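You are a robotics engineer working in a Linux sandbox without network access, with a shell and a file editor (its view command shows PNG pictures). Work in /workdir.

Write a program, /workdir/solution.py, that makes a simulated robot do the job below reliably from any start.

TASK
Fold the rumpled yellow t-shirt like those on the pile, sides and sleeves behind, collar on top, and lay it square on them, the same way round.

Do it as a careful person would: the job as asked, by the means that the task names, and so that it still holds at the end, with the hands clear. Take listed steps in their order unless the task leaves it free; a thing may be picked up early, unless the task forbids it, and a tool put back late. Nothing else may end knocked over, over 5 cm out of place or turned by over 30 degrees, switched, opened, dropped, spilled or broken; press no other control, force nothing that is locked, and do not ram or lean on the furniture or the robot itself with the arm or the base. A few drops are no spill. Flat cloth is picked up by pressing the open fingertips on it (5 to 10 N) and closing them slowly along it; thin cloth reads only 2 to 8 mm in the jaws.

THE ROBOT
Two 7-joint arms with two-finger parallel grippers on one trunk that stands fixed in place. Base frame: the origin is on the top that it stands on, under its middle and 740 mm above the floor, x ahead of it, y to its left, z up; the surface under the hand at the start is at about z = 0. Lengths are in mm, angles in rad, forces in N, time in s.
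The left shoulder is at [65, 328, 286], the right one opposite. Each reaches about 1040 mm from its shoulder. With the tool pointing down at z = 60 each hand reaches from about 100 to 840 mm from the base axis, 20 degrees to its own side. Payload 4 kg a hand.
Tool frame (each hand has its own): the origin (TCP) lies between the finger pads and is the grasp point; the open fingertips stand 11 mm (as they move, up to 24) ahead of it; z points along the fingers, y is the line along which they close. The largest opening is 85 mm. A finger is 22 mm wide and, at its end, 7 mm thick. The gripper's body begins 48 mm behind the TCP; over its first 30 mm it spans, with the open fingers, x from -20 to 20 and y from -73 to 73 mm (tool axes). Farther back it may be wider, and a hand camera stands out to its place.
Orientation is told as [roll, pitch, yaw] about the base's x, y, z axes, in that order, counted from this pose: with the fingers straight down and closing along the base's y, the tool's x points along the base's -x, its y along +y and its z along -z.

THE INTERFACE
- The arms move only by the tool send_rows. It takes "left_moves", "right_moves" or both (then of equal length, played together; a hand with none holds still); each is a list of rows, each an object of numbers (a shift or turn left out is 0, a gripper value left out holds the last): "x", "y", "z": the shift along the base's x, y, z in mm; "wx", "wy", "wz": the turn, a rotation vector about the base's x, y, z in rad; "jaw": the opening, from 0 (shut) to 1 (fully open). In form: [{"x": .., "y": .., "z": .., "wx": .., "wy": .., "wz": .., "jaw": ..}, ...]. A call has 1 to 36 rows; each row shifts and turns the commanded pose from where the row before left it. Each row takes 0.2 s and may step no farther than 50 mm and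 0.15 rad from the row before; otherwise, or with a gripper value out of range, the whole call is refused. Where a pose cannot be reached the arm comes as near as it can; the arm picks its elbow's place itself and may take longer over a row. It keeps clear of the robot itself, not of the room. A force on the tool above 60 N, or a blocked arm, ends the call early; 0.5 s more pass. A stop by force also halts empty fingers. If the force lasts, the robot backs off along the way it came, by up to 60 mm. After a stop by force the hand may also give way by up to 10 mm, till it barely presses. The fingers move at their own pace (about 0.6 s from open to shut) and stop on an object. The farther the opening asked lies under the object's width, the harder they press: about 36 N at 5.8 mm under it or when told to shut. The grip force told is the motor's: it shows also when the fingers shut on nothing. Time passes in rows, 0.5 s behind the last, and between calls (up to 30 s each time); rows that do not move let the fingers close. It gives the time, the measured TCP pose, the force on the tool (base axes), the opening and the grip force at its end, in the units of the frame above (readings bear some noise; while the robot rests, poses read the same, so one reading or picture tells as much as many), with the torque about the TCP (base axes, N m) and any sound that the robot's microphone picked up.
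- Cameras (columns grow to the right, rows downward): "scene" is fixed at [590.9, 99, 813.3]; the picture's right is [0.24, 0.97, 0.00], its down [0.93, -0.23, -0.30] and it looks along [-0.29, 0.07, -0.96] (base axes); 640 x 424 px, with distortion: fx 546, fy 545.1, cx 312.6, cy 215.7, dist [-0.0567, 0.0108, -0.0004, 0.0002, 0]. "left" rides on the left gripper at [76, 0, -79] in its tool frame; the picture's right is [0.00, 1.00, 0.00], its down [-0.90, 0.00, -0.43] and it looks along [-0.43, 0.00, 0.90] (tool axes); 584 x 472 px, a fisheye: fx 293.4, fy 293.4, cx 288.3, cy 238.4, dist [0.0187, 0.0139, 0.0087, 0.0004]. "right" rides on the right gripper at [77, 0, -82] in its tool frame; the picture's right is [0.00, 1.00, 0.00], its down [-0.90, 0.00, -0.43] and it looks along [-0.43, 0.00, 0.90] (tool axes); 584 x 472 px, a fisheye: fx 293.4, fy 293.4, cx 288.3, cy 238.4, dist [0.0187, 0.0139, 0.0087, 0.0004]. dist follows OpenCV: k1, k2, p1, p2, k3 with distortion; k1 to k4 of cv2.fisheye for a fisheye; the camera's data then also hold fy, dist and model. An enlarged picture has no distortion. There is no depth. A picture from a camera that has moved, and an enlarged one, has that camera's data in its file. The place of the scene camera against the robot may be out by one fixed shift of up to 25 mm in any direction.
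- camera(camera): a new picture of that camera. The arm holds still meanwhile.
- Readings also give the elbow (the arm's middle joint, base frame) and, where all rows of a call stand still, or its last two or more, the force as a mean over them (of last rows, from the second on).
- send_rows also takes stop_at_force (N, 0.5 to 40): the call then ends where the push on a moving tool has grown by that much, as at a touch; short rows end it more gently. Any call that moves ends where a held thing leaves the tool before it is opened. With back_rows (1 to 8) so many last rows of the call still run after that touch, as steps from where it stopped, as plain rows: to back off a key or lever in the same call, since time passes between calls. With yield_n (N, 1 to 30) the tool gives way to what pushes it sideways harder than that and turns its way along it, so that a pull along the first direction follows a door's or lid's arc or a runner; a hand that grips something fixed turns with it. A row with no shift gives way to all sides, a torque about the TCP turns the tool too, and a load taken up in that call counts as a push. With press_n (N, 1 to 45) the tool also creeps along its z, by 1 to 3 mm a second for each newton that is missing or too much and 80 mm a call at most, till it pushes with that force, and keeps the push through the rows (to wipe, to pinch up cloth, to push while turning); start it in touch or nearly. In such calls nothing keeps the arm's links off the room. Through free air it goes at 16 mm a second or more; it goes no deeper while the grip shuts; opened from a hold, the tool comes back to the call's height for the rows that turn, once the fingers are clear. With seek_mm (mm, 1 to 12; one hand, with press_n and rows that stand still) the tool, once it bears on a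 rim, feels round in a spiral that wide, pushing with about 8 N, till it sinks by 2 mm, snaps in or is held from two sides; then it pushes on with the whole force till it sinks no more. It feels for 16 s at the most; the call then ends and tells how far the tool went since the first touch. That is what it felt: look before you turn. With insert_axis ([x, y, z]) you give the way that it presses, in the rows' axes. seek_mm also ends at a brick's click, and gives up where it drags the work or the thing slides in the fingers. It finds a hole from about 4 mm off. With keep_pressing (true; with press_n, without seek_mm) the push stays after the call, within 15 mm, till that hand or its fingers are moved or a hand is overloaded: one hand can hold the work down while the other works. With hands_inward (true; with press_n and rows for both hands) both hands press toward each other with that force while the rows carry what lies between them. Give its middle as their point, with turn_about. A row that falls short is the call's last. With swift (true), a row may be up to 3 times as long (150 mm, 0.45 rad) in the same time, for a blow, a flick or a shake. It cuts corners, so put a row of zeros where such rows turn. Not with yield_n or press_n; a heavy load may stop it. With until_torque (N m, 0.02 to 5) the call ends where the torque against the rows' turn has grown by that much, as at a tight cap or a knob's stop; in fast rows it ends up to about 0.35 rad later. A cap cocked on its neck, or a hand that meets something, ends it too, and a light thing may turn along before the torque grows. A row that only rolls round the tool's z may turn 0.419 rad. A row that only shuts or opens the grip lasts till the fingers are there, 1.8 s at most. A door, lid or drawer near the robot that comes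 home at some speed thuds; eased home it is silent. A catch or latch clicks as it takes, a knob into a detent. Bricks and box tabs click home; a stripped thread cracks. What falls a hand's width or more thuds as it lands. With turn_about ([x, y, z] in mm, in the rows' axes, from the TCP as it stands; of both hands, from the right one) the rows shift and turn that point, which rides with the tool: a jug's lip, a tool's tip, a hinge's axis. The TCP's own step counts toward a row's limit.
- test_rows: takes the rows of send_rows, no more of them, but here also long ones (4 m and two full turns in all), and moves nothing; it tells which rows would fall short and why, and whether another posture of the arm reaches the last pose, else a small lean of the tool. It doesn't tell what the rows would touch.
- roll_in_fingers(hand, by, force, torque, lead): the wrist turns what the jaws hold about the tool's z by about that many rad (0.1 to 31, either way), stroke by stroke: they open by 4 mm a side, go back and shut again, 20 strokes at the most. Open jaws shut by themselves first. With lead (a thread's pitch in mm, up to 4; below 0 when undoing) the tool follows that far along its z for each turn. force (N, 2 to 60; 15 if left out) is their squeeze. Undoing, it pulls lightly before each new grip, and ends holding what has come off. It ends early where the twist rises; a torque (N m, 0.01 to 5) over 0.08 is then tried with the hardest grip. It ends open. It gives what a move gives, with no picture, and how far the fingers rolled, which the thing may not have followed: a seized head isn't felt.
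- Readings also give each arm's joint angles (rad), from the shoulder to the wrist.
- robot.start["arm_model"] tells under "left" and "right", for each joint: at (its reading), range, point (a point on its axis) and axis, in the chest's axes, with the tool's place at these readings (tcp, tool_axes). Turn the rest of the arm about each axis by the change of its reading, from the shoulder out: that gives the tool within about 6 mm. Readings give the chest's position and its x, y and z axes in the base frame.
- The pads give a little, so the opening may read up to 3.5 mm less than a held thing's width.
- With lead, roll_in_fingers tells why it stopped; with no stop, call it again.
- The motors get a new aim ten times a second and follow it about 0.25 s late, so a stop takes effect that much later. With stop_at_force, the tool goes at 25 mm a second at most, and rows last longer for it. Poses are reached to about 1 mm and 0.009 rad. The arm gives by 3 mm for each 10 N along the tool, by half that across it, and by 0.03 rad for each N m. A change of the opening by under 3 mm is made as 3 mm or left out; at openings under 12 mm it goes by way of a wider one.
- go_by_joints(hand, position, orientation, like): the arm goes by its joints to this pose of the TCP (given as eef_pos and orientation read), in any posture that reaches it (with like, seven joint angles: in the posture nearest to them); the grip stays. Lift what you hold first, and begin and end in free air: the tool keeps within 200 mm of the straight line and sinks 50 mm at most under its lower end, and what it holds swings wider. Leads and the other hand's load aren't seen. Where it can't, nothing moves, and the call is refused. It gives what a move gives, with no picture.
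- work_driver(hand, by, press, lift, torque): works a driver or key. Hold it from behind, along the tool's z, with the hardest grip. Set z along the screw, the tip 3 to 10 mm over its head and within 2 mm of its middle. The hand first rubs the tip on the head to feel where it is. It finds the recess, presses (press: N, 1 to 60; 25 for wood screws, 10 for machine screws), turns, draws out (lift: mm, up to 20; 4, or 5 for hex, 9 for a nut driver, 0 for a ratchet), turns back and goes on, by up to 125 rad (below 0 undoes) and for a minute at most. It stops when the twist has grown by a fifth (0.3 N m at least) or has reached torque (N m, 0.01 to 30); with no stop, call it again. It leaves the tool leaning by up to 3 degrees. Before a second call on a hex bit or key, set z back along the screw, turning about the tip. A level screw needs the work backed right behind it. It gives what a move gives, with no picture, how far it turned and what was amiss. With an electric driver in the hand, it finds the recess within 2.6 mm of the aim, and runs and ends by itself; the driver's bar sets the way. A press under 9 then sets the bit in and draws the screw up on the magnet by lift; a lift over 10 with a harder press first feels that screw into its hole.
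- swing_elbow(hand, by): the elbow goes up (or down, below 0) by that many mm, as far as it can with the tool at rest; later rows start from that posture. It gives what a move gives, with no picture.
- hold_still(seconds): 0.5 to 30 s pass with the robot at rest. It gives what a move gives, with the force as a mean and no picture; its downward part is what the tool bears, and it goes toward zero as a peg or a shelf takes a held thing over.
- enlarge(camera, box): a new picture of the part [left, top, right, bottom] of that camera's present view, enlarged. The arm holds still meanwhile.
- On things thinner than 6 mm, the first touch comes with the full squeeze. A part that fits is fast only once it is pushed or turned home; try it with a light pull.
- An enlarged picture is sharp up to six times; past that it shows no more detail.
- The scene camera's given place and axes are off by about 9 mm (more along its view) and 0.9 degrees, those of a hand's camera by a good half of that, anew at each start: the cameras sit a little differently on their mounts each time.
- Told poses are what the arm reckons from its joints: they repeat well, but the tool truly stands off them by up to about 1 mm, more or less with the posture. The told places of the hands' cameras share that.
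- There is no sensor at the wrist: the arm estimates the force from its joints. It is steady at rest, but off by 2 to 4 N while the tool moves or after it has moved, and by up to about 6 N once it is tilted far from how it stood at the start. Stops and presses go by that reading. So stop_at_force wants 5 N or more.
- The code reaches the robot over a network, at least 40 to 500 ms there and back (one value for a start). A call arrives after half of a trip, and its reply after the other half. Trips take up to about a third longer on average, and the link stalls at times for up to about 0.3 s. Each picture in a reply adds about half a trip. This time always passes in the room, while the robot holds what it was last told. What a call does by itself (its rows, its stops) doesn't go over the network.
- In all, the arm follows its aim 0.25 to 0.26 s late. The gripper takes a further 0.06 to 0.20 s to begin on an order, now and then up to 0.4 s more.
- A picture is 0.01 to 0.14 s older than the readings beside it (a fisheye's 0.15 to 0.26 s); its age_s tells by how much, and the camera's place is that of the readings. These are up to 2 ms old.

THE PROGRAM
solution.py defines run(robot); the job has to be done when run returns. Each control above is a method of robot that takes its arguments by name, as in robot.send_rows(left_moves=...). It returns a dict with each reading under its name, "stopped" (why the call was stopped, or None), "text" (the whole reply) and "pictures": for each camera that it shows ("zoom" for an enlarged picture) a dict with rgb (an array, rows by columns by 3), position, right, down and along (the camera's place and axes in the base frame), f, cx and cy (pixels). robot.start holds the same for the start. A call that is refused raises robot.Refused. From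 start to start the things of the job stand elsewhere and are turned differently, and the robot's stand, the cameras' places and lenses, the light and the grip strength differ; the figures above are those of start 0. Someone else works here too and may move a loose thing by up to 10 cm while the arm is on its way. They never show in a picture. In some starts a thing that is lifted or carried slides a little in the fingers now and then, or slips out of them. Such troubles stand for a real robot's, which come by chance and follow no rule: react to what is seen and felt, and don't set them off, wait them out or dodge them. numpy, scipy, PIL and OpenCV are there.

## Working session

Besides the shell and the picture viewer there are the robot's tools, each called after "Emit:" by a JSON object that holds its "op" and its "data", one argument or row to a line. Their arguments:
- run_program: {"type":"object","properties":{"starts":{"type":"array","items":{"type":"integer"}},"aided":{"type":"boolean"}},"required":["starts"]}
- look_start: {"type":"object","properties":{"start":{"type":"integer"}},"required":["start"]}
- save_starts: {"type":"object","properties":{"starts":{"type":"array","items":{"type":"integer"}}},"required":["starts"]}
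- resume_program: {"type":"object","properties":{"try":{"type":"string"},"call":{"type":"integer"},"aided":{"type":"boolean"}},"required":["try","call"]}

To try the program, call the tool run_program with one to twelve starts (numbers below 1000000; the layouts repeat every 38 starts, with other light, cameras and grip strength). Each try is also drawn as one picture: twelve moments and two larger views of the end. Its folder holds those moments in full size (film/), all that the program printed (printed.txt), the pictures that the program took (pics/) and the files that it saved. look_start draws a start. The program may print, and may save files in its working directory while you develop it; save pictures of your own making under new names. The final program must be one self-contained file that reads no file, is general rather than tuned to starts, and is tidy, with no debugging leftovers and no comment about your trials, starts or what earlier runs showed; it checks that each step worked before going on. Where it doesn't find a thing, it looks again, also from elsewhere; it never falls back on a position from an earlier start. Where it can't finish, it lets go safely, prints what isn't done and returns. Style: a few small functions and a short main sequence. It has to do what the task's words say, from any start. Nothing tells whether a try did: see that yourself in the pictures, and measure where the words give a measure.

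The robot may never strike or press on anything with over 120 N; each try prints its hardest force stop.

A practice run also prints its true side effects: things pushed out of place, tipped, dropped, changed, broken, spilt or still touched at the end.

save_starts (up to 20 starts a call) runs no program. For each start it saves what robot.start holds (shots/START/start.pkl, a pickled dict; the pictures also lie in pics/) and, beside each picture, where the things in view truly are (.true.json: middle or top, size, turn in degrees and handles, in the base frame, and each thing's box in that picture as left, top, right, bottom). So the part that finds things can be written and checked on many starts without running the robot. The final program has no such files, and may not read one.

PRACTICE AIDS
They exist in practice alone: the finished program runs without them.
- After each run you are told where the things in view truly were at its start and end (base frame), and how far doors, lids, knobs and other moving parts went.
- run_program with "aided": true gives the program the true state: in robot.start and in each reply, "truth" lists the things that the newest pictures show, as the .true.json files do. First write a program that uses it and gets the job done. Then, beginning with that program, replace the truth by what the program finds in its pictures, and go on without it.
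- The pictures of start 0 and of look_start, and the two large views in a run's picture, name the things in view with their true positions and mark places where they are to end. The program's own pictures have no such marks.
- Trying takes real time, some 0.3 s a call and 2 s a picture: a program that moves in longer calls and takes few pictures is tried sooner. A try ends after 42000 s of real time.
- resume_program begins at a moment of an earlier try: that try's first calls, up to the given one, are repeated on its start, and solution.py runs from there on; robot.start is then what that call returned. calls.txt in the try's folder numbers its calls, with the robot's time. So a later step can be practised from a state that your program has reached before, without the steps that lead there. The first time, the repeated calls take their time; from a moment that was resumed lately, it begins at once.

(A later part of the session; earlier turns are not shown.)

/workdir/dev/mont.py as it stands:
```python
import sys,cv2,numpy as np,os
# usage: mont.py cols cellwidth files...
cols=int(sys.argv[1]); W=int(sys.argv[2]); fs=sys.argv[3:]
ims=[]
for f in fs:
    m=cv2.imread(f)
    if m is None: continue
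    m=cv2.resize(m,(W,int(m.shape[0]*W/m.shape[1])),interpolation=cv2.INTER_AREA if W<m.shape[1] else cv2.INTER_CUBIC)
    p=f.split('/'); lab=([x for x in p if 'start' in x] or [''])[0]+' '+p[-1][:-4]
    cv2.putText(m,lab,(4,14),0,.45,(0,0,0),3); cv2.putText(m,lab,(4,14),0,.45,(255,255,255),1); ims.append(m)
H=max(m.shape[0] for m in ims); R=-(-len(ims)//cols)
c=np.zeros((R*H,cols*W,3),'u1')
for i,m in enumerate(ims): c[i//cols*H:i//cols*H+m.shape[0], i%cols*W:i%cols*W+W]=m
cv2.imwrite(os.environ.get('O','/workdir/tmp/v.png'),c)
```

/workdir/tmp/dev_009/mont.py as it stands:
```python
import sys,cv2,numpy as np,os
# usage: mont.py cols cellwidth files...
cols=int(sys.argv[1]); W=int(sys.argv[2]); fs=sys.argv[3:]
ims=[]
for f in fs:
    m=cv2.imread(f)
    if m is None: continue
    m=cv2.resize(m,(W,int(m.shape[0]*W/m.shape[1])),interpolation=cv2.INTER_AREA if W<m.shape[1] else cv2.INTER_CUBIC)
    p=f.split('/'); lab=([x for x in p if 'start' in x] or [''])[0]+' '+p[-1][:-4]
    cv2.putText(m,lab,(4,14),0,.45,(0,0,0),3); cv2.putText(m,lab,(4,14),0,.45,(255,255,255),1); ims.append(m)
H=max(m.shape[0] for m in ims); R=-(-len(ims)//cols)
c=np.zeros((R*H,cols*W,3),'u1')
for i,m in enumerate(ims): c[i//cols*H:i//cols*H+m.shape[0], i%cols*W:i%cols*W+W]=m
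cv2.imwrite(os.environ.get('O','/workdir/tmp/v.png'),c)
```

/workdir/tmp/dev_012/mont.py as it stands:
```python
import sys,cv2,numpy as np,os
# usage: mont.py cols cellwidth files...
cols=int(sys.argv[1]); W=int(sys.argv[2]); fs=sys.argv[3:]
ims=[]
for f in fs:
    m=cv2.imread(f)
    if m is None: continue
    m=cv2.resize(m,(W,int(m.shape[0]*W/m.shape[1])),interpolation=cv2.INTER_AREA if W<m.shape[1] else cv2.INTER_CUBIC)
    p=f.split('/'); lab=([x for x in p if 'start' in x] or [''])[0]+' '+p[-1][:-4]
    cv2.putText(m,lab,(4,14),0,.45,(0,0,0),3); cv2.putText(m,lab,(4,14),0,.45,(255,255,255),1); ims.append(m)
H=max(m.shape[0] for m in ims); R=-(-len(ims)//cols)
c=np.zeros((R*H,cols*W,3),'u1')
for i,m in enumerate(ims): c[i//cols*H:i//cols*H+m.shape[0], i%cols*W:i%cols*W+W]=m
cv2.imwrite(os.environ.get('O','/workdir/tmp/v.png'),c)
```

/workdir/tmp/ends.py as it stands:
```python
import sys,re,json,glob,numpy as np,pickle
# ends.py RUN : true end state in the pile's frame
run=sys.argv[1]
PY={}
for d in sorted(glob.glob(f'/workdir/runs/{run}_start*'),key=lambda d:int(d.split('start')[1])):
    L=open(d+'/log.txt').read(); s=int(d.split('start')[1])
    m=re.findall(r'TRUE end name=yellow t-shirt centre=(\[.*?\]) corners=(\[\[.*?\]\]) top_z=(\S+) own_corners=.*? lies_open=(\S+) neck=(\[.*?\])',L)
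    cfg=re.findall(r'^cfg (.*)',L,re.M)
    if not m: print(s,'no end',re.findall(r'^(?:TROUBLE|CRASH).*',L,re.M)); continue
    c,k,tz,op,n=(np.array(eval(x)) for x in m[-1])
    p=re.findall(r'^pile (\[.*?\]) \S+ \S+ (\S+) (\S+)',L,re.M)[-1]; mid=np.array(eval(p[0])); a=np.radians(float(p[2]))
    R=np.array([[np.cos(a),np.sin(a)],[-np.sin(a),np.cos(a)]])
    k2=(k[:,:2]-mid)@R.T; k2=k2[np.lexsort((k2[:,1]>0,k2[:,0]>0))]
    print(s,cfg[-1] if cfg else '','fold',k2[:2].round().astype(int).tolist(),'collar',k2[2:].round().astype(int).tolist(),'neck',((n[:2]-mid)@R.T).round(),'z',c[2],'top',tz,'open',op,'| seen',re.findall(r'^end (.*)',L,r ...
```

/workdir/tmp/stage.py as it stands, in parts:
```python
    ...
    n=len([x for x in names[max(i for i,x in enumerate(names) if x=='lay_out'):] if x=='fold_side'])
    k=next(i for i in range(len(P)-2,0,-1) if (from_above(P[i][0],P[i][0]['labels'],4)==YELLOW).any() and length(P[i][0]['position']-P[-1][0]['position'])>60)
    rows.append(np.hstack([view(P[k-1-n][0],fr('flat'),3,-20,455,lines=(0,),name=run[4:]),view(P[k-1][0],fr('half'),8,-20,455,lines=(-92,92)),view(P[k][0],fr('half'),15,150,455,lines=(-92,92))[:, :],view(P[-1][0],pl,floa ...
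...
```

```bash
cd /workdir; ls runs | tail -30 | tr '\n' ' '; python3 tmp/ends.py 014; python3 dev/mont.py 4 400 $(for s in 3 41 79 117 155 193 0 1 13 5 20; do ls runs/014_start$s/z_end.png; done)
```

```text
011_start2 011_start24 011_start28 011_start7 011_start8 011_start9 012_start0 012_start1 012_start11 012_start13 012_start17 012_start2 012_start28 012_start3 012_start37 012_start7 012_start8 012_start9 014_start0 014_start1 014_start117 014_start13 014_start155 014_start18 014_start193 014_start20 014_start3 014_start41 014_start5 014_start79 0 {'wipe': 1} fold [[-156, -96], [-175, 76]] collar [[64, -74], [66, 79]] neck [61. 24.] z 55.0 top 79.0 open 0.29 | seen [-185.0, -96.66] [78.08, 96.25] fill 0.83
1 {'pjaw': 0.5, 'depth': 14, 'tab': 42, 'shift': 22} fold [[-109, -93], [-107, 97]] collar [[104, -88], [90, 96]] neck [104.   8.] z 55.0 top 76.0 open 0.29 | seen [-119.41, -97.15] [120.72, 99.42] fill 0.92
3 {} fold [[-120, -83], [-109, 90]] collar [[82, -101], [91, 86]] neck [97. -4.] z 55.0 top 79.0 open 0.29 | seen [-127.94, -112.51] [105.48, 92.29] fill 0.89
5 {'drag': 22, 'high': 26} fold [[-118, -77], [-112, 91]] collar [[110, -88], [111, 93]] neck [115.  -9.] z 57.0 top 88.0 open 0.32 | seen [-125.19, -94.09] [118.51, 115.74] fill 0.9
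13 {} fold [[-110, -63], [-100, 107]] collar [[89, -70], [64, 118]] neck [82. 31.] z 56.0 top 90.0 open 0.28 | seen [-116.69, -103.2] [98.89, 123.87] fill 0.87
18 no end ['TROUBLE the shirt shows no corners', 'TROUBLE the shirt shows no corners', 'TROUBLE the shirt shows no corners', 'TROUBLE the shirt shows no corners', 'TROUBLE the shirt shows no corners', 'TROUBLE the shirt shows no corners', 'TROUBLE the shirt shows no corners', 'TROUBLE the shirt does not come to lie flat']
20 {'pjaw': 0.5, 'depth': 14, 'tab': 42, 'shift': 22, 'wipe': 1} fold [[-122, -83], [-119, 92]] collar [[111, -109], [112, 90]] neck [116. -26.] z 55.0 top 79.0 open 0.34 | seen [-138.31, -104.94] [121.04, 109.52] fill 0.85
41 {'wipe': 1} fold [[-144, -92], [-129, 84]] collar [[75, -99], [78, 87]] neck [ 87. -13.] z 54.0 top 77.0 open 0.3 | seen [-147.09, -109.54] [98.18, 96.72] fill 0.88
79 {'pjaw': 0.5, 'depth': 14, 'tab': 42, 'shift': 22} fold [[-106, -92], [-111, 98]] collar [[87, -106], [98, 98]] neck [107.   9.] z 54.0 top 81.0 open 0.32 | seen [-119.27, -125.11] [117.28, 109.39] fill 0.86
117 {'drag': 22} fold [[-135, -87], [-113, 93]] collar [[73, -107], [88, 77]] neck [ 90. -20.] z 55.0 top 79.0 open 0.29 | seen [-136.46, -111.54] [102.57, 95.52] fill 0.86
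155 {'bow': 62} fold [[-101, -88], [-109, 89]] collar [[53, -113], [83, 62]] neck [ 80. -18.] z 59.0 top 102.0 open 0.26 | seen [-124.67, -120.29] [95.12, 90.64] fill 0.82
193 {'high': 32} fold [[-134, -87], [-127, 98]] collar [[74, -94], [80, 95]] neck [87.  4.] z 53.0 top 76.0 open 0.3 | seen [-136.42, -109.35] [100.99, 107.53] fill 0.88
```

View /workdir/tmp/v.png

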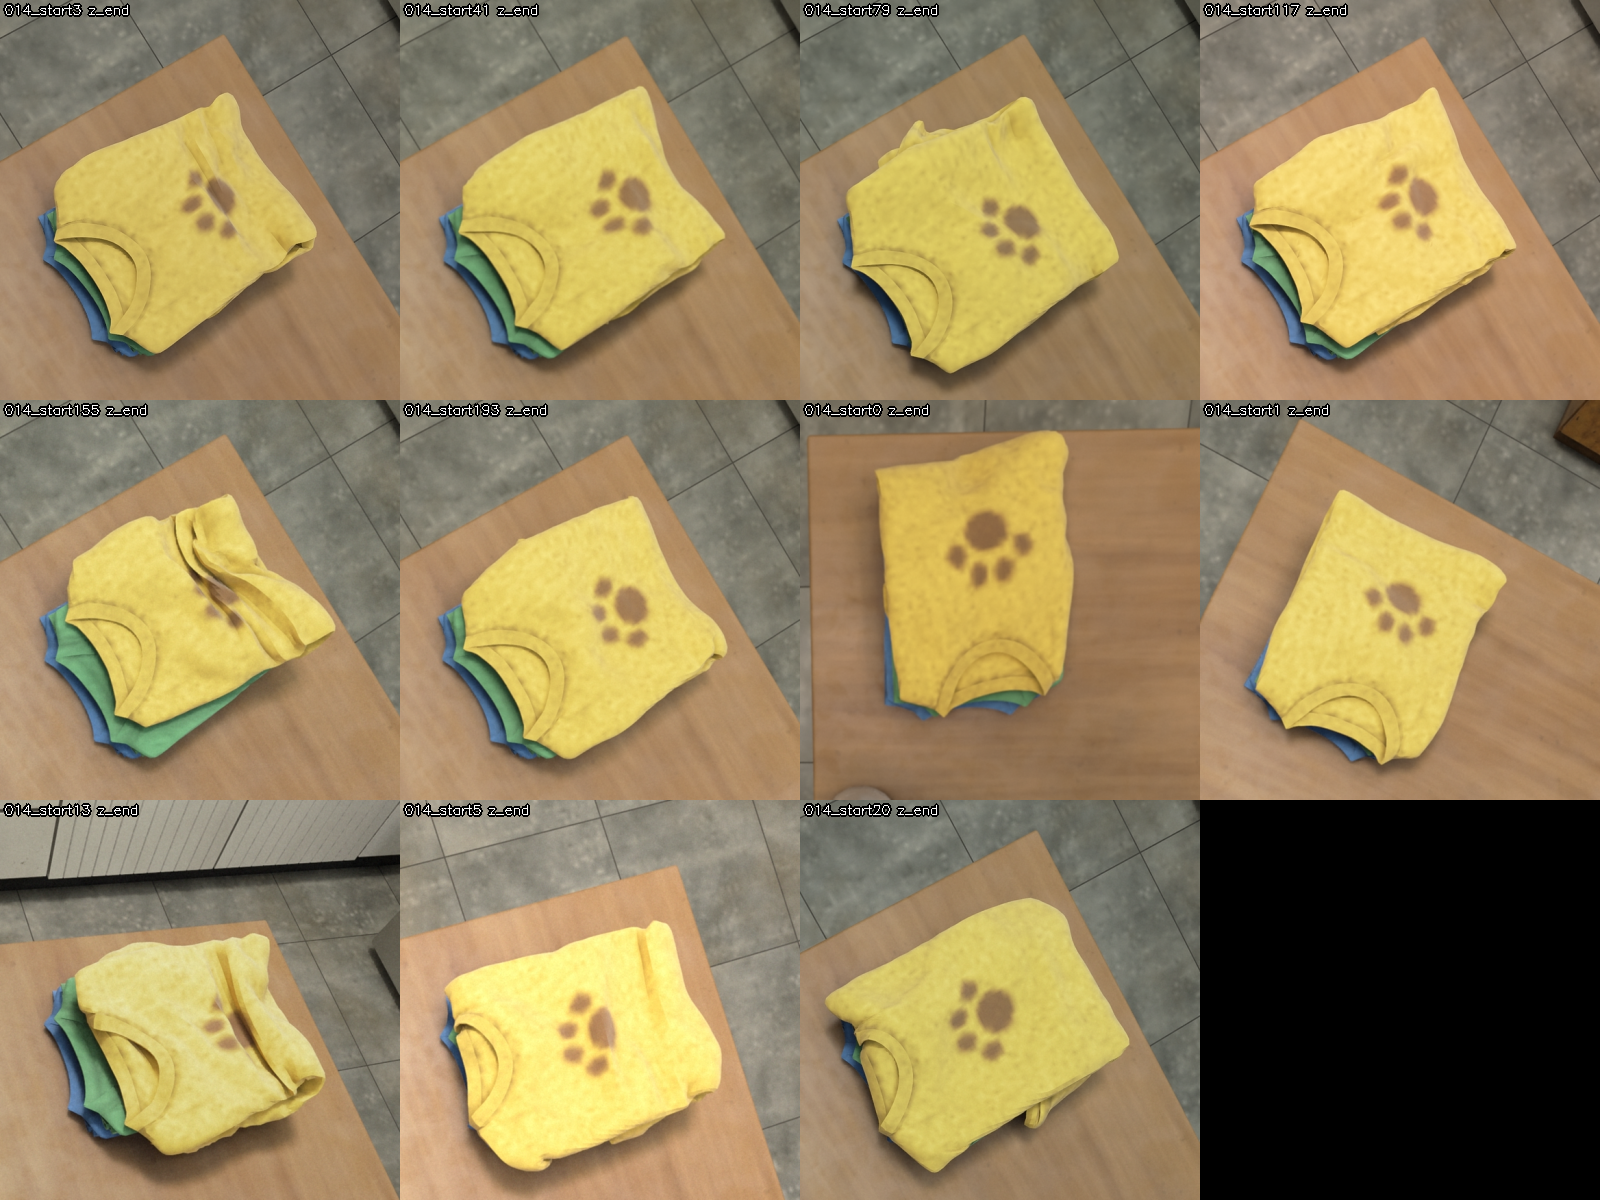

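```bash
cd /workdir; python3 dev/mont.py 3 480 $(for s in 3 41 79 117 155 193 0 1 13 5 20; do ls runs/014_start$s/z_side.png 2>/dev/null; done); for s in 3 41 79 117 155 193 0 1 13 5 20 18; do echo == $s; grep -E "^(hem |hemcost|print|neck|packet|TROUBLE|CRASH|tips)" runs/014_start$s/log.txt | grep -v "^hem 0 " | cut -c1-140 | head -16; done
```

```text
== 3
tips [[499.7, -160.91], [562.94, 2.54]] [[-0.87, -0.5], [0.49, 0.87]] right left None 0
hem 0.98 [345.02, 193.3, -85.51] [-159.54, 159.81] 290.49
hemcost 7.09
hem 0.97 [199.73, 15.45, -18.0] [-159.23, 157.37] 433.37
print 0.0
neck [432.09, 3.28]
packet [-0.11, -96.11] [222.17, 92.35] [[4.0, 210.0], [-0.0, 216.0], [2.0, 211.0]]
== 41
tips [[497.13, -158.62], [561.59, 5.07]] [[-0.85, -0.53], [0.44, 0.9]] right left None 0
hem 0.96 [318.22, 111.64, -84.01] [-159.53, 158.6] 231.76
hemcost 1.27
hem 0.97 [192.25, 19.63, -18.0] [-159.32, 159.48] 438.15
print 0.0
neck [436.23, 0.5]
packet [-0.14, -94.66] [234.36, 101.18] [[1.0, 214.0], [0.0, 218.0], [4.0, 221.0]]
== 79
tips [[496.87, -158.5], [560.11, 6.62]] [[-0.77, -0.64], [0.4, 0.92]] right left None 0
hem 0.95 [301.37, 93.32, -85.51] [-155.99, 160.0] 235.55
hemcost 1.43
hem 0.97 [199.86, 25.03, -19.5] [-159.48, 159.81] 438.8
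print 0.0
neck [437.32, 12.25]
packet [-0.76, -110.95] [226.02, 108.07] [[3.0, 215.0], [-0.0, 219.0], [5.0, 210.0]]
== 117
tips [[499.14, -158.09], [560.99, 6.26]] [[-0.85, -0.53], [0.4, 0.92]] right left None 0
hem 0.97 [306.06, 125.68, -82.51] [-158.0, 158.16] 236.63
hemcost 1.22
hem 0.96 [204.5, 17.97, -18.0] [-158.98, 159.11] 431.7
print 0.0
neck [430.52, 10.21]
packet [-0.4, -94.21] [222.92, 95.87] [[1.0, 207.0], [-0.0, 211.0], [3.0, 212.0]]
== 155
tips [[500.64, -160.16], [564.89, -0.34]] [[-0.83, -0.56], [0.34, 0.94]] right left None 0
hem 0.92 [371.09, 98.68, -87.01] [-152.71, 144.02] 246.67
tips [[204.5, -130.16], [575.68, -84.47]] [[-0.98, -0.19], [0.83, -0.56]] right left False 1
hem 0.95 [384.34, 123.06, 0.0] [-157.9, 156.94] 293.66
hemcost 0.58
hem 0.93 [187.56, 22.32, -13.5] [-155.64, 157.67] 429.92
print 0.0
tips [[449.35, -240.73], [561.91, 111.33]] [[-0.06, -1.0], [0.41, 0.91]] right left False 1
hem 0.97 [341.1, 63.51, 7.5] [-157.04, 158.01] 347.91
hemcost 0.6
hem 0.96 [203.69, 29.14, -21.0] [-156.95, 156.26] 434.34
print 0.0
neck [431.04, 6.51]
packet [-0.0, -98.06] [224.84, 95.91] [[2.0, 213.0], [-0.0, 209.0], [5.0, 209.0]]
== 193
tips [[498.34, -156.29], [561.15, 4.43]] [[-0.79, -0.62], [0.4, 0.91]] right left None 0
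hem 0.85 [275.54, 95.33, -82.51] [-138.39, 168.72] 221.49
tips [[147.24, -83.48], [525.69, -55.33]] [[-0.7, -0.71], [1.0, 0.08]] right left None 0
hem 0.98 [364.77, 117.73, -85.51] [-159.37, 159.26] 259.31
hemcost 2.47
hem 0.98 [204.89, 16.72, -21.0] [-159.71, 158.68] 428.23
print 1292.0
tips [[413.66, -235.36], [539.33, 52.99]] [[-0.42, -0.91], [0.19, 0.98]] right left True 0
hem 0.93 [305.83, 112.0, -90.01] [-149.79, 154.17] 261.86
hemcost 3.72
hem 0.96 [200.13, 30.38, -19.5] [-159.28, 158.14] 431.28
print 0.0
neck [430.89, 2.92]
packet [-1.66, -101.02] [229.64, 98.22] [[9.0, 224.0], [-0.0, 216.0], [-1.0, 218.0]]
== 0
tips [[584.78, 102.34], [417.19, 155.68]] [[0.57, -0.82], [-0.91, 0.41]] right left None 0
hem 0.81 [403.65, -65.93, 90.01] [-106.35, 161.65] 207.93
tips [[535.33, 79.38], [190.56, 105.61]] [[0.89, -0.45], [-0.95, 0.3]] right left None 0
hem 0.95 [292.97, -85.62, 76.51] [-134.37, 134.16] 273.35
hemcost 0.66
hem 0.92 [203.09, 14.51, 18.0] [-147.53, 142.84] 422.94
print 1184.0
tips [[560.07, -49.36], [445.77, 252.44]] [[0.22, -0.98], [-0.32, 0.95]] right left True 0
hem 0.93 [339.85, -114.33, 91.51] [-153.81, 151.39] 264.28
hemcost 9.86
hem 0.94 [206.18, -21.27, 16.5] [-156.4, 155.76] 426.39
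print 0.0
neck [425.33, 11.42]
packet [-0.07, -98.85] [227.12, 91.69] [[5.0, 218.0], [-0.0, 213.0], [4.0, 212.0]]
== 1
tips [[552.79, -142.1], [463.62, 6.65]] [[-0.09, -1.0], [-0.41, 0.91]] right left None 0
hem 0.96 [305.32, 125.44, -84.01] [-155.42, 155.27] 243.16
hemcost 1.52
hem 0.95 [188.63, 13.71, -16.5] [-159.67, 157.9] 435.15
print 0.0
neck [434.82, 3.39]
packet [-0.4, -98.87] [216.32, 97.62] [[2.0, 203.0], [-0.0, 202.0], [2.0, 207.0]]
== 13
tips [[487.06, -258.42], [586.98, -124.53]] [[-0.95, -0.31], [0.62, 0.78]] right left None 0
hem 0.95 [462.6, 50.55, 168.01] [-152.82, 156.26] 247.43
hemcost 0.04
hem 0.94 [619.09, 103.09, -150.01] [-157.17, 157.04] 427.47
print 0.0
neck [421.85, 7.82]
packet [-0.62, -92.59] [222.24, 90.79] [[11.0, 209.0], [-0.0, 210.0], [1.0, 213.0]]
== 5
tips [[279.14, -12.91], [299.98, 159.28]] [[-0.74, -0.67], [0.28, 0.96]] right left None 0
hem 0.97 [336.09, 194.6, -88.51] [-159.94, 159.3] 315.08
hemcost 8.87
hem 0.97 [252.33, 207.53, -42.0] [-156.86, 156.5] 368.09
print 0.0
packet [0.0, -100.58] [229.87, 101.1] [[8.0, 224.0], [0.0, 217.0], [4.0, 230.0]]
== 20
tips [[294.65, -151.01], [299.81, 21.78]] [[-0.66, -0.75], [0.07, 1.0]] right left None 0
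hem 0.94 [305.03, 51.06, -99.01] [-155.89, 147.45] 266.94
tips [[116.86, -136.84], [403.37, -177.93]] [[-1.0, 0.09], [0.62, -0.79]] right left False 1
hem 0.9 [315.14, -10.67, -40.5] [-162.48, 155.63] 251.17
tips [[339.93, -280.81], [546.4, -3.98]] [[-0.94, 0.34], [0.5, 0.87]] right left False 1
hem 0.96 [277.33, -63.99, -37.5] [-155.22, 155.11] 249.64
hemcost 2.87
hem 0.95 [228.7, 67.72, -42.0] [-157.6, 156.76] 387.64
print 44.0
packet [-0.54, -99.57] [237.2, 95.71] [[3.0, 216.0], [0.0, 221.0], [6.0, 234.0]]
== 18
tips [[219.39, -18.68], [175.72, 150.08]] [[-0.43, -0.9], [-0.21, 0.98]] right left None 0
hem 0.94 [313.0, 67.19, -88.51] [-157.61, 158.59] 260.74
tips [[174.91, -128.26], [445.41, 36.08]] [[-0.84, -0.54], [0.72, 0.69]] right left False 1
TROUBLE the shirt shows no corners
TROUBLE the shirt shows no corners
TROUBLE the shirt shows no corners
TROUBLE the shirt shows no corners
TROUBLE the shirt shows no corners
TROUBLE the shirt shows no corners
TROUBLE the shirt shows no corners
TROUBLE the shirt does not come to lie flat
```

View /workdir/tmp/v.png

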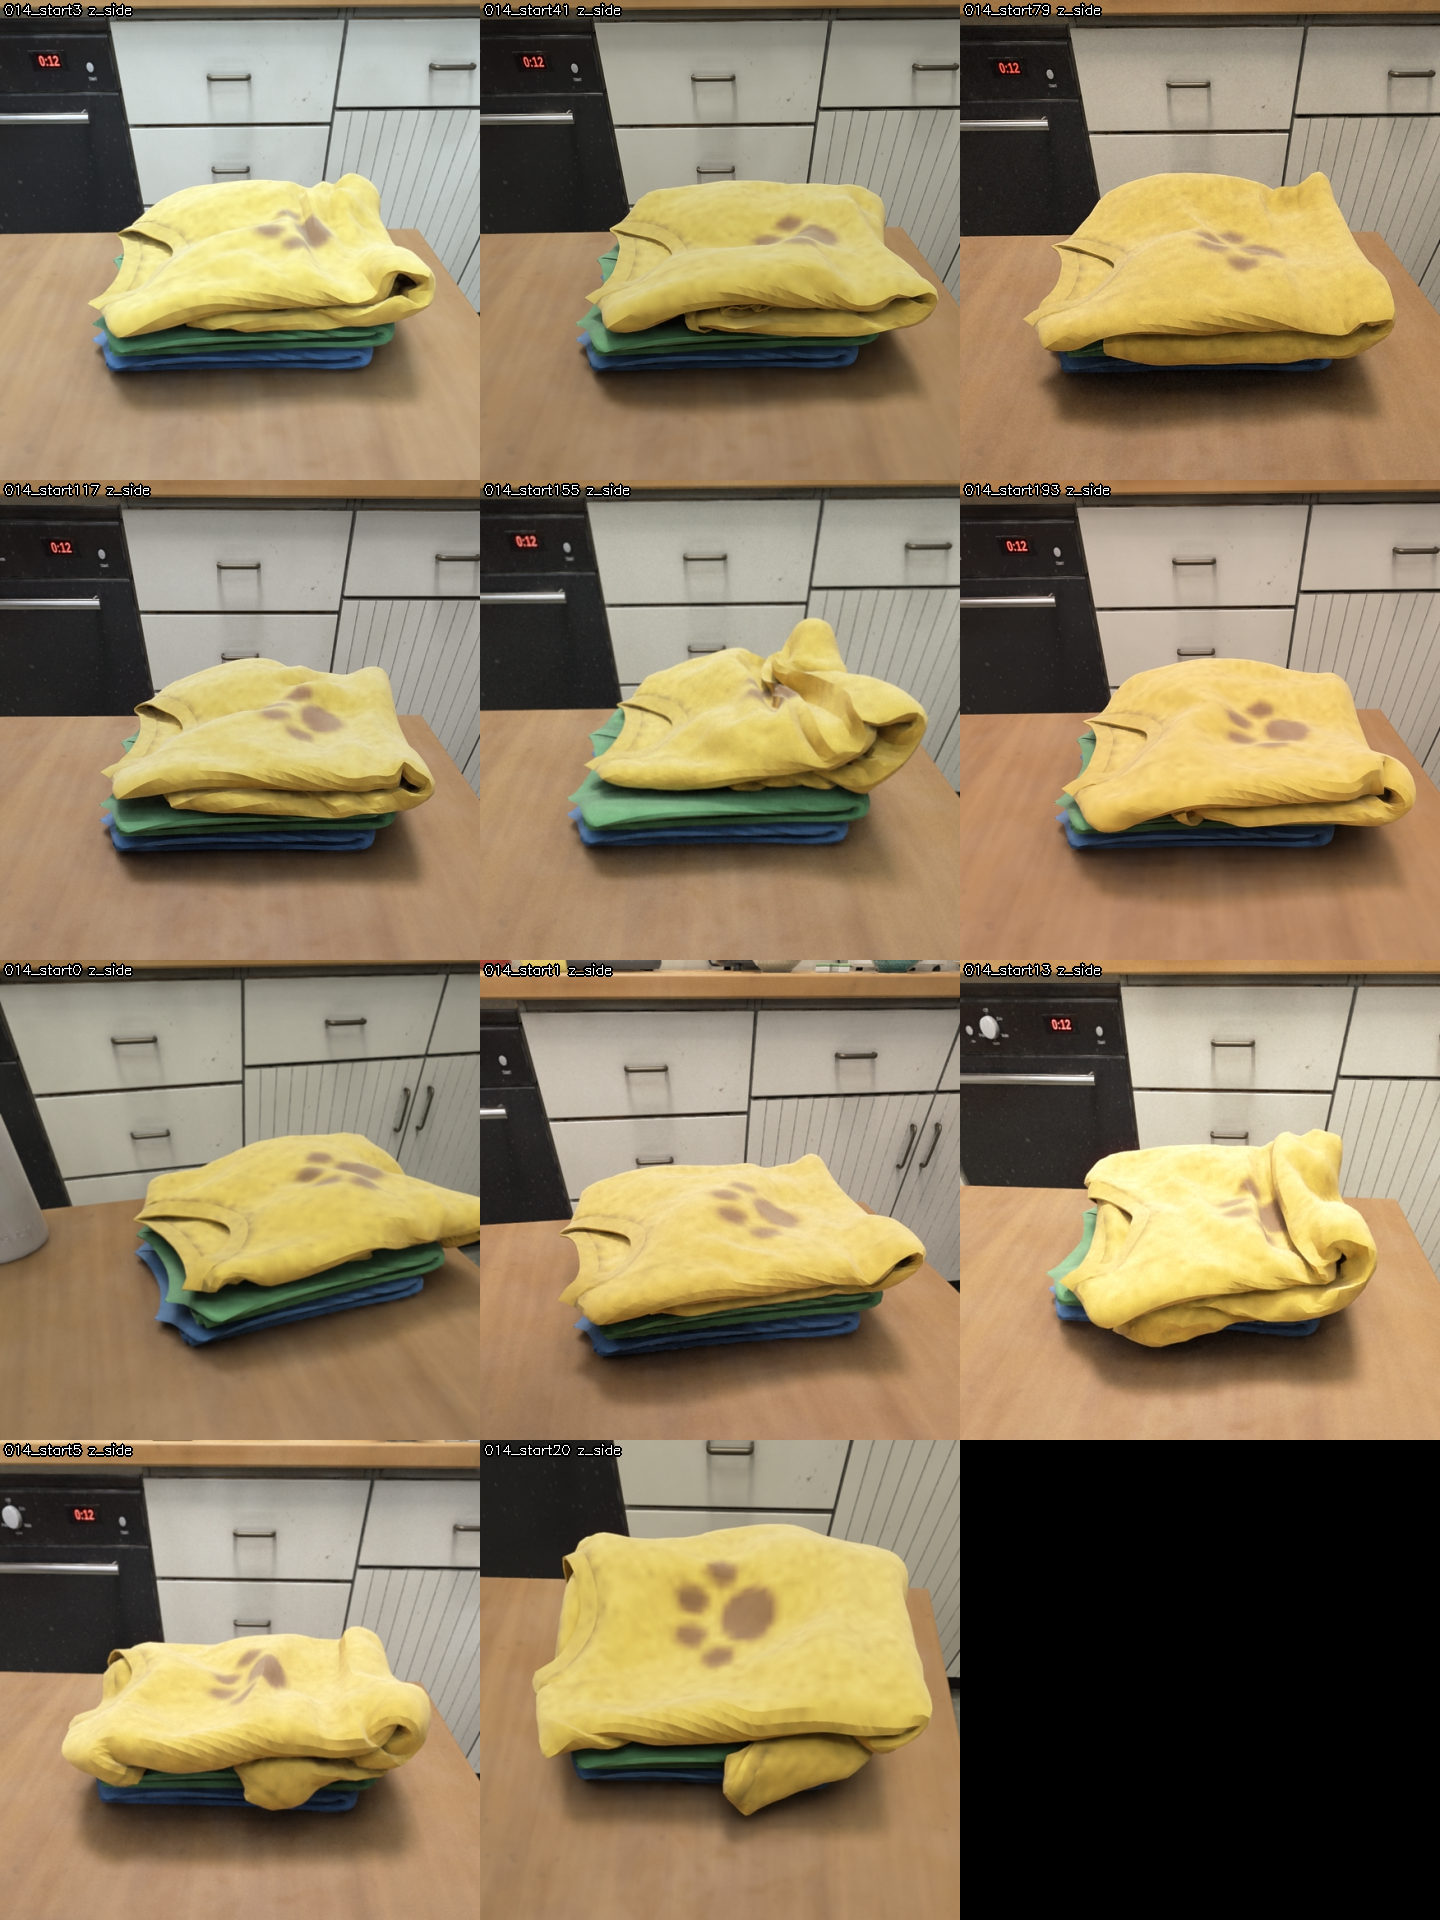

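```bash
cd /workdir; python3 dev/mont.py 7 225 $(for s in 3 41 79 117 1 13; do ls runs/014_start$s/d04*; done) runs/014_start5/d04* $(for s in 155 193 0 20; do ls runs/014_start$s/d*_{open,lay}_out.png | sort; done) runs/014_start18/d0[2-5]*; grep -A22 "^tips.*False 1" runs/014_start18/log.txt | cut -c1-260
```

```text
tips [[174.91, -128.26], [445.41, 36.08]] [[-0.84, -0.54], [0.72, 0.69]] right left False 1
  travel[27] t=138.1 r=777 l:[462, 52, 129] F[-1, 1, 1] w47.3 q-0.4,-0.0 r:[157, -139, 129] F[-2, 0, -1] w47.3 q-0.4,0.9
  pinch[3] t=139.3 r=786 l:[462, 52, 29] F[0, -1, 1] w47.3 q-0.3,-0.1 r:[158, -137, 30] F[2, 0, 4] w47.6 q-0.2,0.7
  pinch[16] t=143.0 r=875 l:[446, 36, 26] F[1, 1, 7] w3.6 q-0.3,-0.1 r:[175, -128, 29] F[-2, -3, 8] w2.5 q-0.2,0.7
  follow[3] t=144.3 r=902 l:[444, 35, 128] F[-2, -1, 1] w3.6 q-0.4,-0.1 r:[176, -128, 129] F[-1, 0, -1] w2.5 q-0.5,0.9
  open_out[15] t=147.9 r=974 l:[451, 173, 399] F[0, -1, 1] w3.6 q-0.2,-0.4 r:[451, -173, 400] F[-1, -1, 0] w2.5 q-0.1,-0.4
  open_out[3] t=151.1 r=1031 l:[450, 226, 399] F[1, -4, 1] w3.6 q-0.2,-0.3 r:[450, -226, 400] F[-2, 3, 0] w2.5 q-0.0,-0.3 stopped in row 2 (left hand): the force on the tool changed by as much as was asked; the commanded pose now lies on the row's line, as far
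place [246.22, 27.63, -29.98] room 2.83 total 4.62
  open_out[1] t=153.1 r=1065 l:[450, 214, 400] F[1, 0, 1] w3.6 q-0.2,-0.3 r:[450, -214, 400] F[0, 2, -2] w2.5 q-0.0,-0.3
  follow[22] t=158.1 r=1155 l:[538, 106, 32] F[-1, -2, 2] w3.6 q-0.2,-0.1 r:[322, -262, 32] F[0, 1, 0] w2.5 q-0.0,-0.9
  let_go[4] t=160.6 r=1201 l:[538, 107, 161] F[0, 0, 3] w29.7 q-0.2,-0.0 r:[323, -262, 162] F[0, 0, 0] w30.5 q-0.1,-0.8
  travel[15] t=164.9 r=1211 l:[229, 208, 422] F[0, -1, 2] w85.1 q-0.1,-0.0 r:[196, -268, 425] F[-1, 0, 2] w85.1 q-0.0,-0.2
  travel[13] t=168.3 r=1217 l:[253, 65, 424] F[0, -2, 1] w85.1 q-0.5,-0.2 r:[162, -338, 458] F[-2, 0, 0] w85.1 q0.0,-0.3
   TRUE open_out name=yellow t-shirt centre=[421.0, -95.0, -720.0] corners=[[326.0, -227.0, -738.0], [549.0, 3.0, -738.0], [528.0, 13.0, -725.0], [276.0, -147.0, -725.0]] top_z=-669.0 own_corners=[[452.0, -105.0, -728.0], [396.0, -191.0, -738.0], [314.0, -224.
hem 0 [313.0, 67.19, -88.51] [0.0, 0.0] 367.44
TROUBLE the shirt shows no corners
  let_go[5] t=170.9 r=1222 l:[243, 80, 551] F[0, 0, 1] w29.7 q-0.4,-0.2 r:[152, -337, 565] F[-3, 1, 1] w30.0 q0.0,-0.4 right hand out of reach, approached as far as the arm can: row 5 (row 5: joint 6 at its end (1 is at the shoulder); short by 21.0 mm and 0.0 
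  travel[13] t=174.1 r=1224 l:[248, 35, 424] F[1, 0, 1] w85.1 q-0.5,-0.2 r:[164, -357, 466] F[-1, 1, 0] w85.1 q0.0,-0.4
   TRUE spread name=yellow t-shirt centre=[421.0, -95.0, -720.0] corners=[[326.0, -227.0, -738.0], [549.0, 3.0, -738.0], [528.0, 13.0, -725.0], [276.0, -147.0, -725.0]] top_z=-669.0 own_corners=[[452.0, -105.0, -728.0], [396.0, -191.0, -738.0], [314.0, -224.0,
hem 0 [313.0, 67.19, -88.51] [0.0, 0.0] 377.52
TROUBLE the shirt shows no corners
  let_go[5] t=176.9 r=1229 l:[238, 50, 550] F[0, -1, 1] w29.7 q-0.5,-0.3 r:[155, -354, 573] F[-2, 0, -1] w29.7 q0.0,-0.3 right hand out of reach, approached as far as the arm can: row 5 (row 5: joint 6 at its end (1 is at the shoulder); short by 21.0 mm and 0.
  travel[13] t=180.1 r=1231 l:[246, 30, 425] F[0, 1, 2] w84.8 q-0.5,-0.2 r:[158, -358, 466] F[-1, 1, 1] w84.8 q0.0,-0.3
```

View /workdir/tmp/v.png

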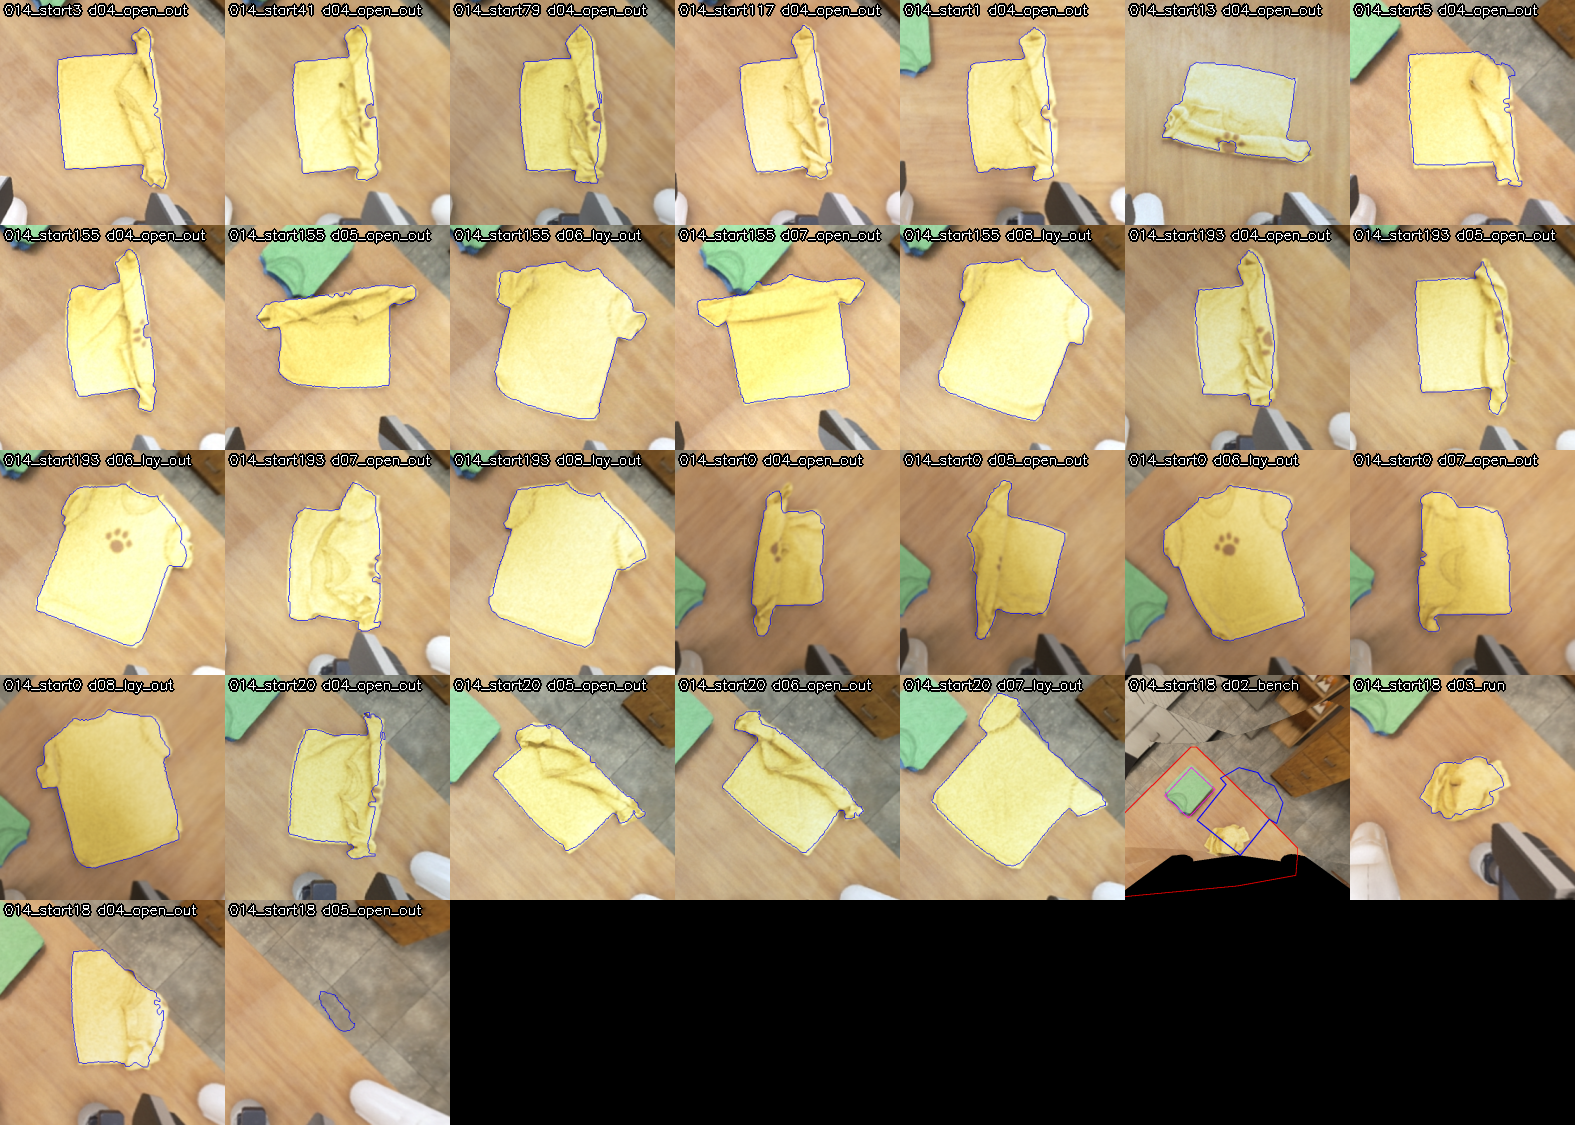

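```bash
cd /workdir/tmp; sed -i "s/    k=next(i for i in range(len(P)-2/    if __import__('os').path.exists(f'\/workdir\/runs\/{run}\/z_side.png'): P=P[:-1]\n&/" stage.py; cat pair.py | head -20; python3 stage.py 014_start79 014_start41 014_start1 014_start0 014_start5 014_start20; grep -hE "^(side|edges|half)" ../runs/014_start79/log.txt | cut -c1-220
```

```text
import sys,glob,re,numpy as np,cv2
from geo import load
exec(open('/workdir/dev/p1_vision.py').read())
def pics(run):
    d=f'/workdir/runs/{run}'
    cal={m[0]:np.array(eval(m[1])) for m in re.findall(r'calib (\w+) (\[.*?\])',open(d+'/log.txt').read())}
    fs=sorted(glob.glob(d+'/pics/*.png')); out=[]
    for a,b in zip(fs,fs[1:]):
        if a.endswith('left.png') and b.endswith('right.png') and int(b.split('/')[-1][:3])==int(a.split('/')[-1][:3])+1:
            pr=[]
            for f,h in ((a,'left'),(b,'right')):
                p=load(f); ey=unit(p['right'][:2]); p['position'][:2]-=cal[h][0]*-left_of(ey)+cal[h][1]*ey; p['labels']=label(p); p['name']=f.split('/')[-1][:3]; pr.append(p)
            out.append(pr)
    return out
if __name__=='__main__':
  ims=[]
  for spec in sys.argv[1:]:
    run,i=spec.split(':'); pr=pics(run)[int(i)]
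    ms=[blob(from_above(p,p['labels'],4)==YELLOW) for p in pr]; c=np.argwhere(ms[0]|ms[1]).mean(0).astype(int)
    for p in pr:
side -1 [[29.52, -122.23], [329.49, -160.91]] [[29.52, -51.12], [329.49, -24.45]]
edges [[-83.0, 135.0], [-84.0, 163.0], [-86.0, 161.0], [-87.0, 158.0], [-94.0, 152.0], [-84.0, 176.0], [-85.0, 160.0]] [4.08, 431.79]
side 1 [[54.56, 129.5], [344.82, 140.42]] [[54.56, 51.28], [344.82, 51.81]]
edges [[-84.0, 94.0], [-84.0, 95.0], [-87.0, 101.0], [-87.0, 101.0], [-84.0, 97.0], [-85.0, 105.0], [-84.0, 98.0]] [3.24, 437.83]
half [192.44, 24.56, -16.21] [[35.55, -70.68], [46.55, 70.68]] [[379.94, -70.68], [379.94, 70.68]] 0.0
```

View /workdir/tmp/v.png

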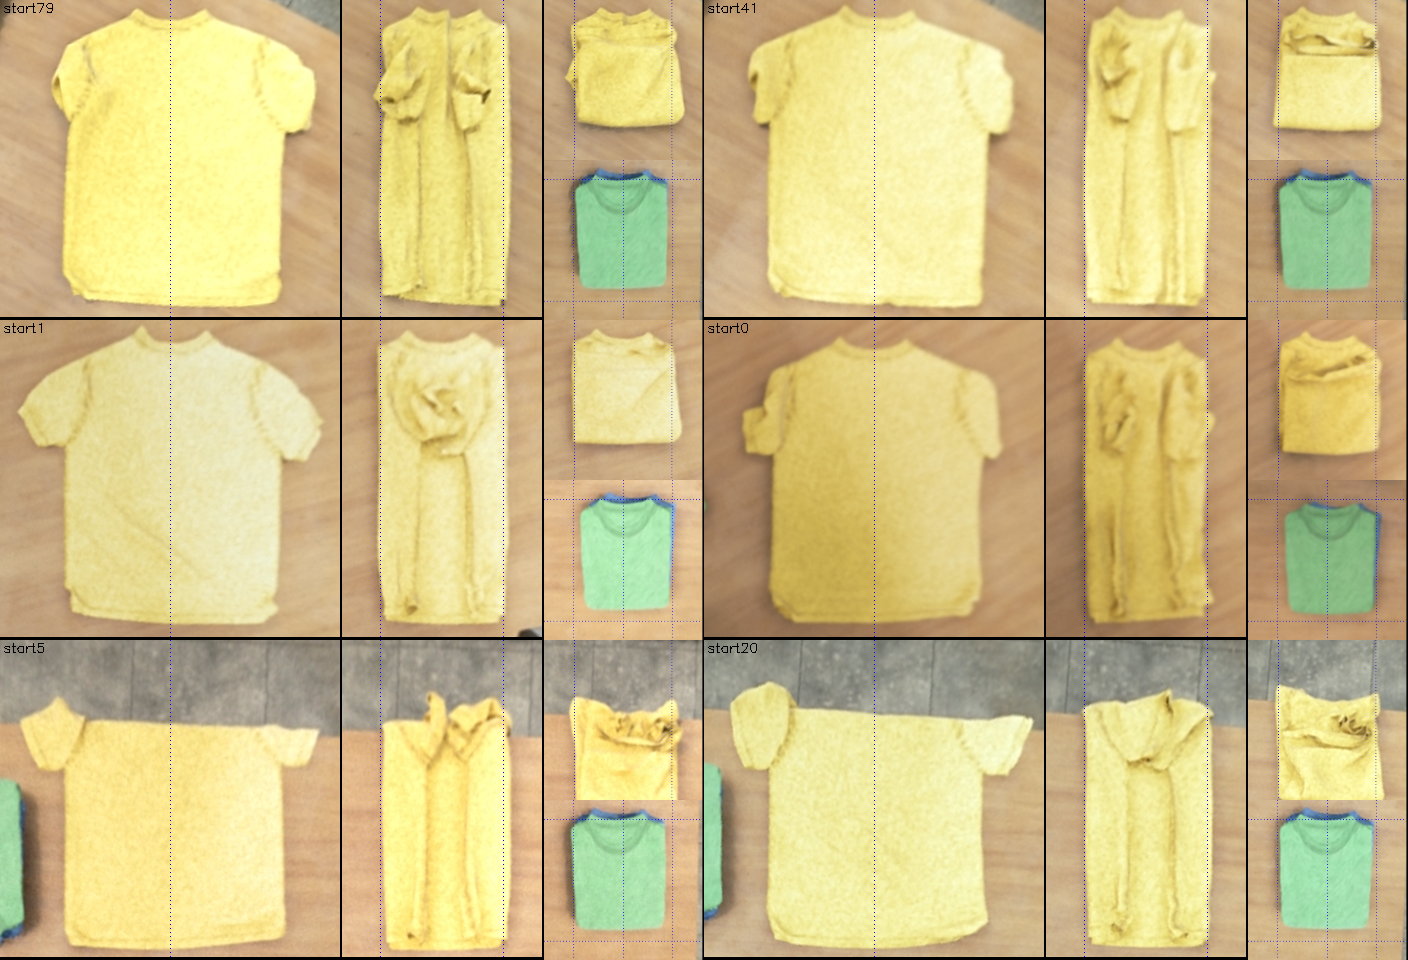

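```bash
cd /workdir; sed -i "/z_side.png/d" tmp/stage.py; for s in 3 41 79 117 155 193 0 1 13 5 20; do echo -n "$s "; grep -E "^edges" runs/014_start$s/log.txt | tail -1 | sed 's/\.0//g' | cut -c7-110; grep -E "^side" runs/014_start$s/log.txt | sed 's/\.[0-9]*//g' | tr '\n' ' '; echo; done; grep -A8 "^half" runs/014_start20/log.txt | cut -c1-250; python3 dev/mont.py 4 400 runs/014_start20/d*fold_half.png runs/014_start5/d*fold_half.png runs/012_start2/d*fold_half.png runs/012_start11/d*fold_half.png runs/014_start{3,1,41,193}/d*fold_half.png
```

```text
3 [[-84, 91], [-84, 92], [-87, 95], [-87, 94], [-87, 89], [-91, 86], [-97, 83]] [19, 429.37]
side -1 [[29, -123], [295, -168]] [[29, -50], [295, -17]] side 1 [[28, 125], [343, 151]] [[28, 55], [343, 41]] 
41 [[-79, 91], [-87, 91], [-91, 93], [-93, 93], [-91, 89], [-89, 86], [-89, 85]] [1.77, 429.89]
side -1 [[29, -125], [351, -144]] [[29, -50], [351, -43]] side 1 [[41, 126], [357, 153]] [[41, 51], [357, 36]] 
79 [[-84, 94], [-84, 95], [-87, 101], [-87, 101], [-84, 97], [-85, 105], [-84, 98]] [3.24, 437.83]
side -1 [[29, -122], [329, -160]] [[29, -51], [329, -24]] side 1 [[54, 129], [344, 140]] [[54, 51], [344, 51]] 
117 [[-74, 91], [-80, 95], [-84, 99], [-85, 98], [-83, 95], [-86, 90], [-87, 86]] [0.16, 424.91]
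side -1 [[39, -120], [290, -183]] [[39, -52], [290, -0]] side 1 [[39, 127], [355, 146]] [[39, 53], [355, 47]] 
155 [[-84, 88], [-90, 90], [-92, 92], [-92, 94], [-87, 92], [-89, 88], [-85, 79]] [0.85, 421.81]
side -1 [[34, -123], [340, -154]] [[34, -52], [340, -33]] side 1 [[47, 126], [353, 155]] [[47, 52], [353, 34]] 
193 [[-79, 89], [-79, 94], [-85, 98], [-89, 101], [-86, 101], [-84, 99], [-83, 93]] [1.39, 421.98]
side -1 [[29, -124], [300, -195]] [[29, -48], [300, 11]] side 1 [[54, 127], [365, 146]] [[54, 52], [365, 44]] 
0 [[-82, 89], [-83, 89], [-84, 92], [-86, 96], [-91, 94], [-92, 92], [-91, 92]] [2.47, 410.45]
side -1 [[81, -123], [350, -137]] [[81, -52], [350, -48]] side 1 [[45, 123], [305, 163]] [[45, 59], [305, 31]] 
1 [[-85, 92], [-85, 97], [-88, 100], [-91, 100], [-88, 99], [-90, 99], [-88, 100]] [-0, 422.15]
side -1 [[28, -118], [297, -190]] [[28, -53], [297, 5]] side 1 [[59, 125], [319, 192]] [[59, 51], [319, -5]] 
13 [[-68, 91], [-75, 92], [-76, 95], [-79, 96], [-79, 93], [-81, 90], [-83, 85]] [6.67, 422.21]
side -1 [[39, -120], [279, -170]] [[39, -50], [279, -11]] side 1 [[29, 124], [331, 161]] [[29, 60], [331, 36]] 
5 [[-79, 89], [-82, 92], [-84, 94], [-82, 98], [-81, 98], [-94, 97], [24, 30]] [1.99, 3634]
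side -1 [[28, -124], [305, -171]] [[28, -44], [305, -9]] side 1 [[35, 125], [316, 182]] [[35, 52], [316, 6]] 
20 [[-87, 88], [-87, 90], [-87, 95], [-85, 96], [-83, 97], [-83, 101], [-29, -9]] [0.32, 375.8]
side -1 [[44, -123], [319, -191]] [[44, -47], [319, 8]] side 1 [[41, 124], [340, 177]] [[41, 51], [340, 10]] 
half [223.52, 66.29, -40.39] [[35.46, -69.58], [38.99, 69.58]] [[344.75, -69.58], [344.75, 69.58]] 80.0
track fold 3.56 right: [205.45, -9.69, 5.0, 1.67, -0.0, 0.0, 0.0] -> [380.11, -158.24, 18.0, 1.67, -0.3, 0.26, 0.0] left: [298.3, 94.03, 5.0, 4.01, -0.0, 0.0, 0.0] -> [470.27, -52.24, 18.0, 4.01, -0.3, 0.26, 0.0]
  travel[22] t=290.1 r=2306 l:[281, 109, 129] F[-1, 1, 0] w47.2 q-0.4,-1.9 r:[182, -12, 129] F[0, -2, 0] w47.2 q-1.8,-1.8
  pinch[3] t=291.5 r=2310 l:[281, 109, 29] F[-2, 1, 0] w47.2 q-0.2,-2.0 r:[182, -12, 30] F[0, 0, 0] w47.2 q-2.2,-1.6
  pinch[16] t=295.4 r=2346 l:[298, 94, 28] F[-4, 1, 8] w4.3 q-0.2,-2.0 r:[206, -8, 28] F[-3, -2, 7] w3.6 q-2.2,-1.5
  follow[12] t=298.5 r=2377 l:[478, -60, 39] F[-1, 0, 1] w4.0 q-0.3,-1.7 r:[387, -165, 38] F[-1, -2, 2] w3.6 q-2.3,-0.8
  let_go[5] t=301.3 r=2395 l:[488, -68, 164] F[0, 0, 0] w30.0 q-0.3,-1.7 r:[399, -176, 164] F[0, -3, 0] w29.7 q-2.1,-1.0
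  travel[20] t=306.0 r=2398 l:[389, 380, 400] F[0, 1, 0] w85.1 q-0.3,0.1 r:[389, -380, 400] F[-1, -1, 0] w84.8 q-2.1,0.3
  travel[10] t=318.0 r=2406 l:[259, 172, 426] F[-1, 0, 0] w85.1 q-0.2,-0.1 r:[197, -283, 428] F[0, 0, -1] w84.8 q-0.0,-0.1
```

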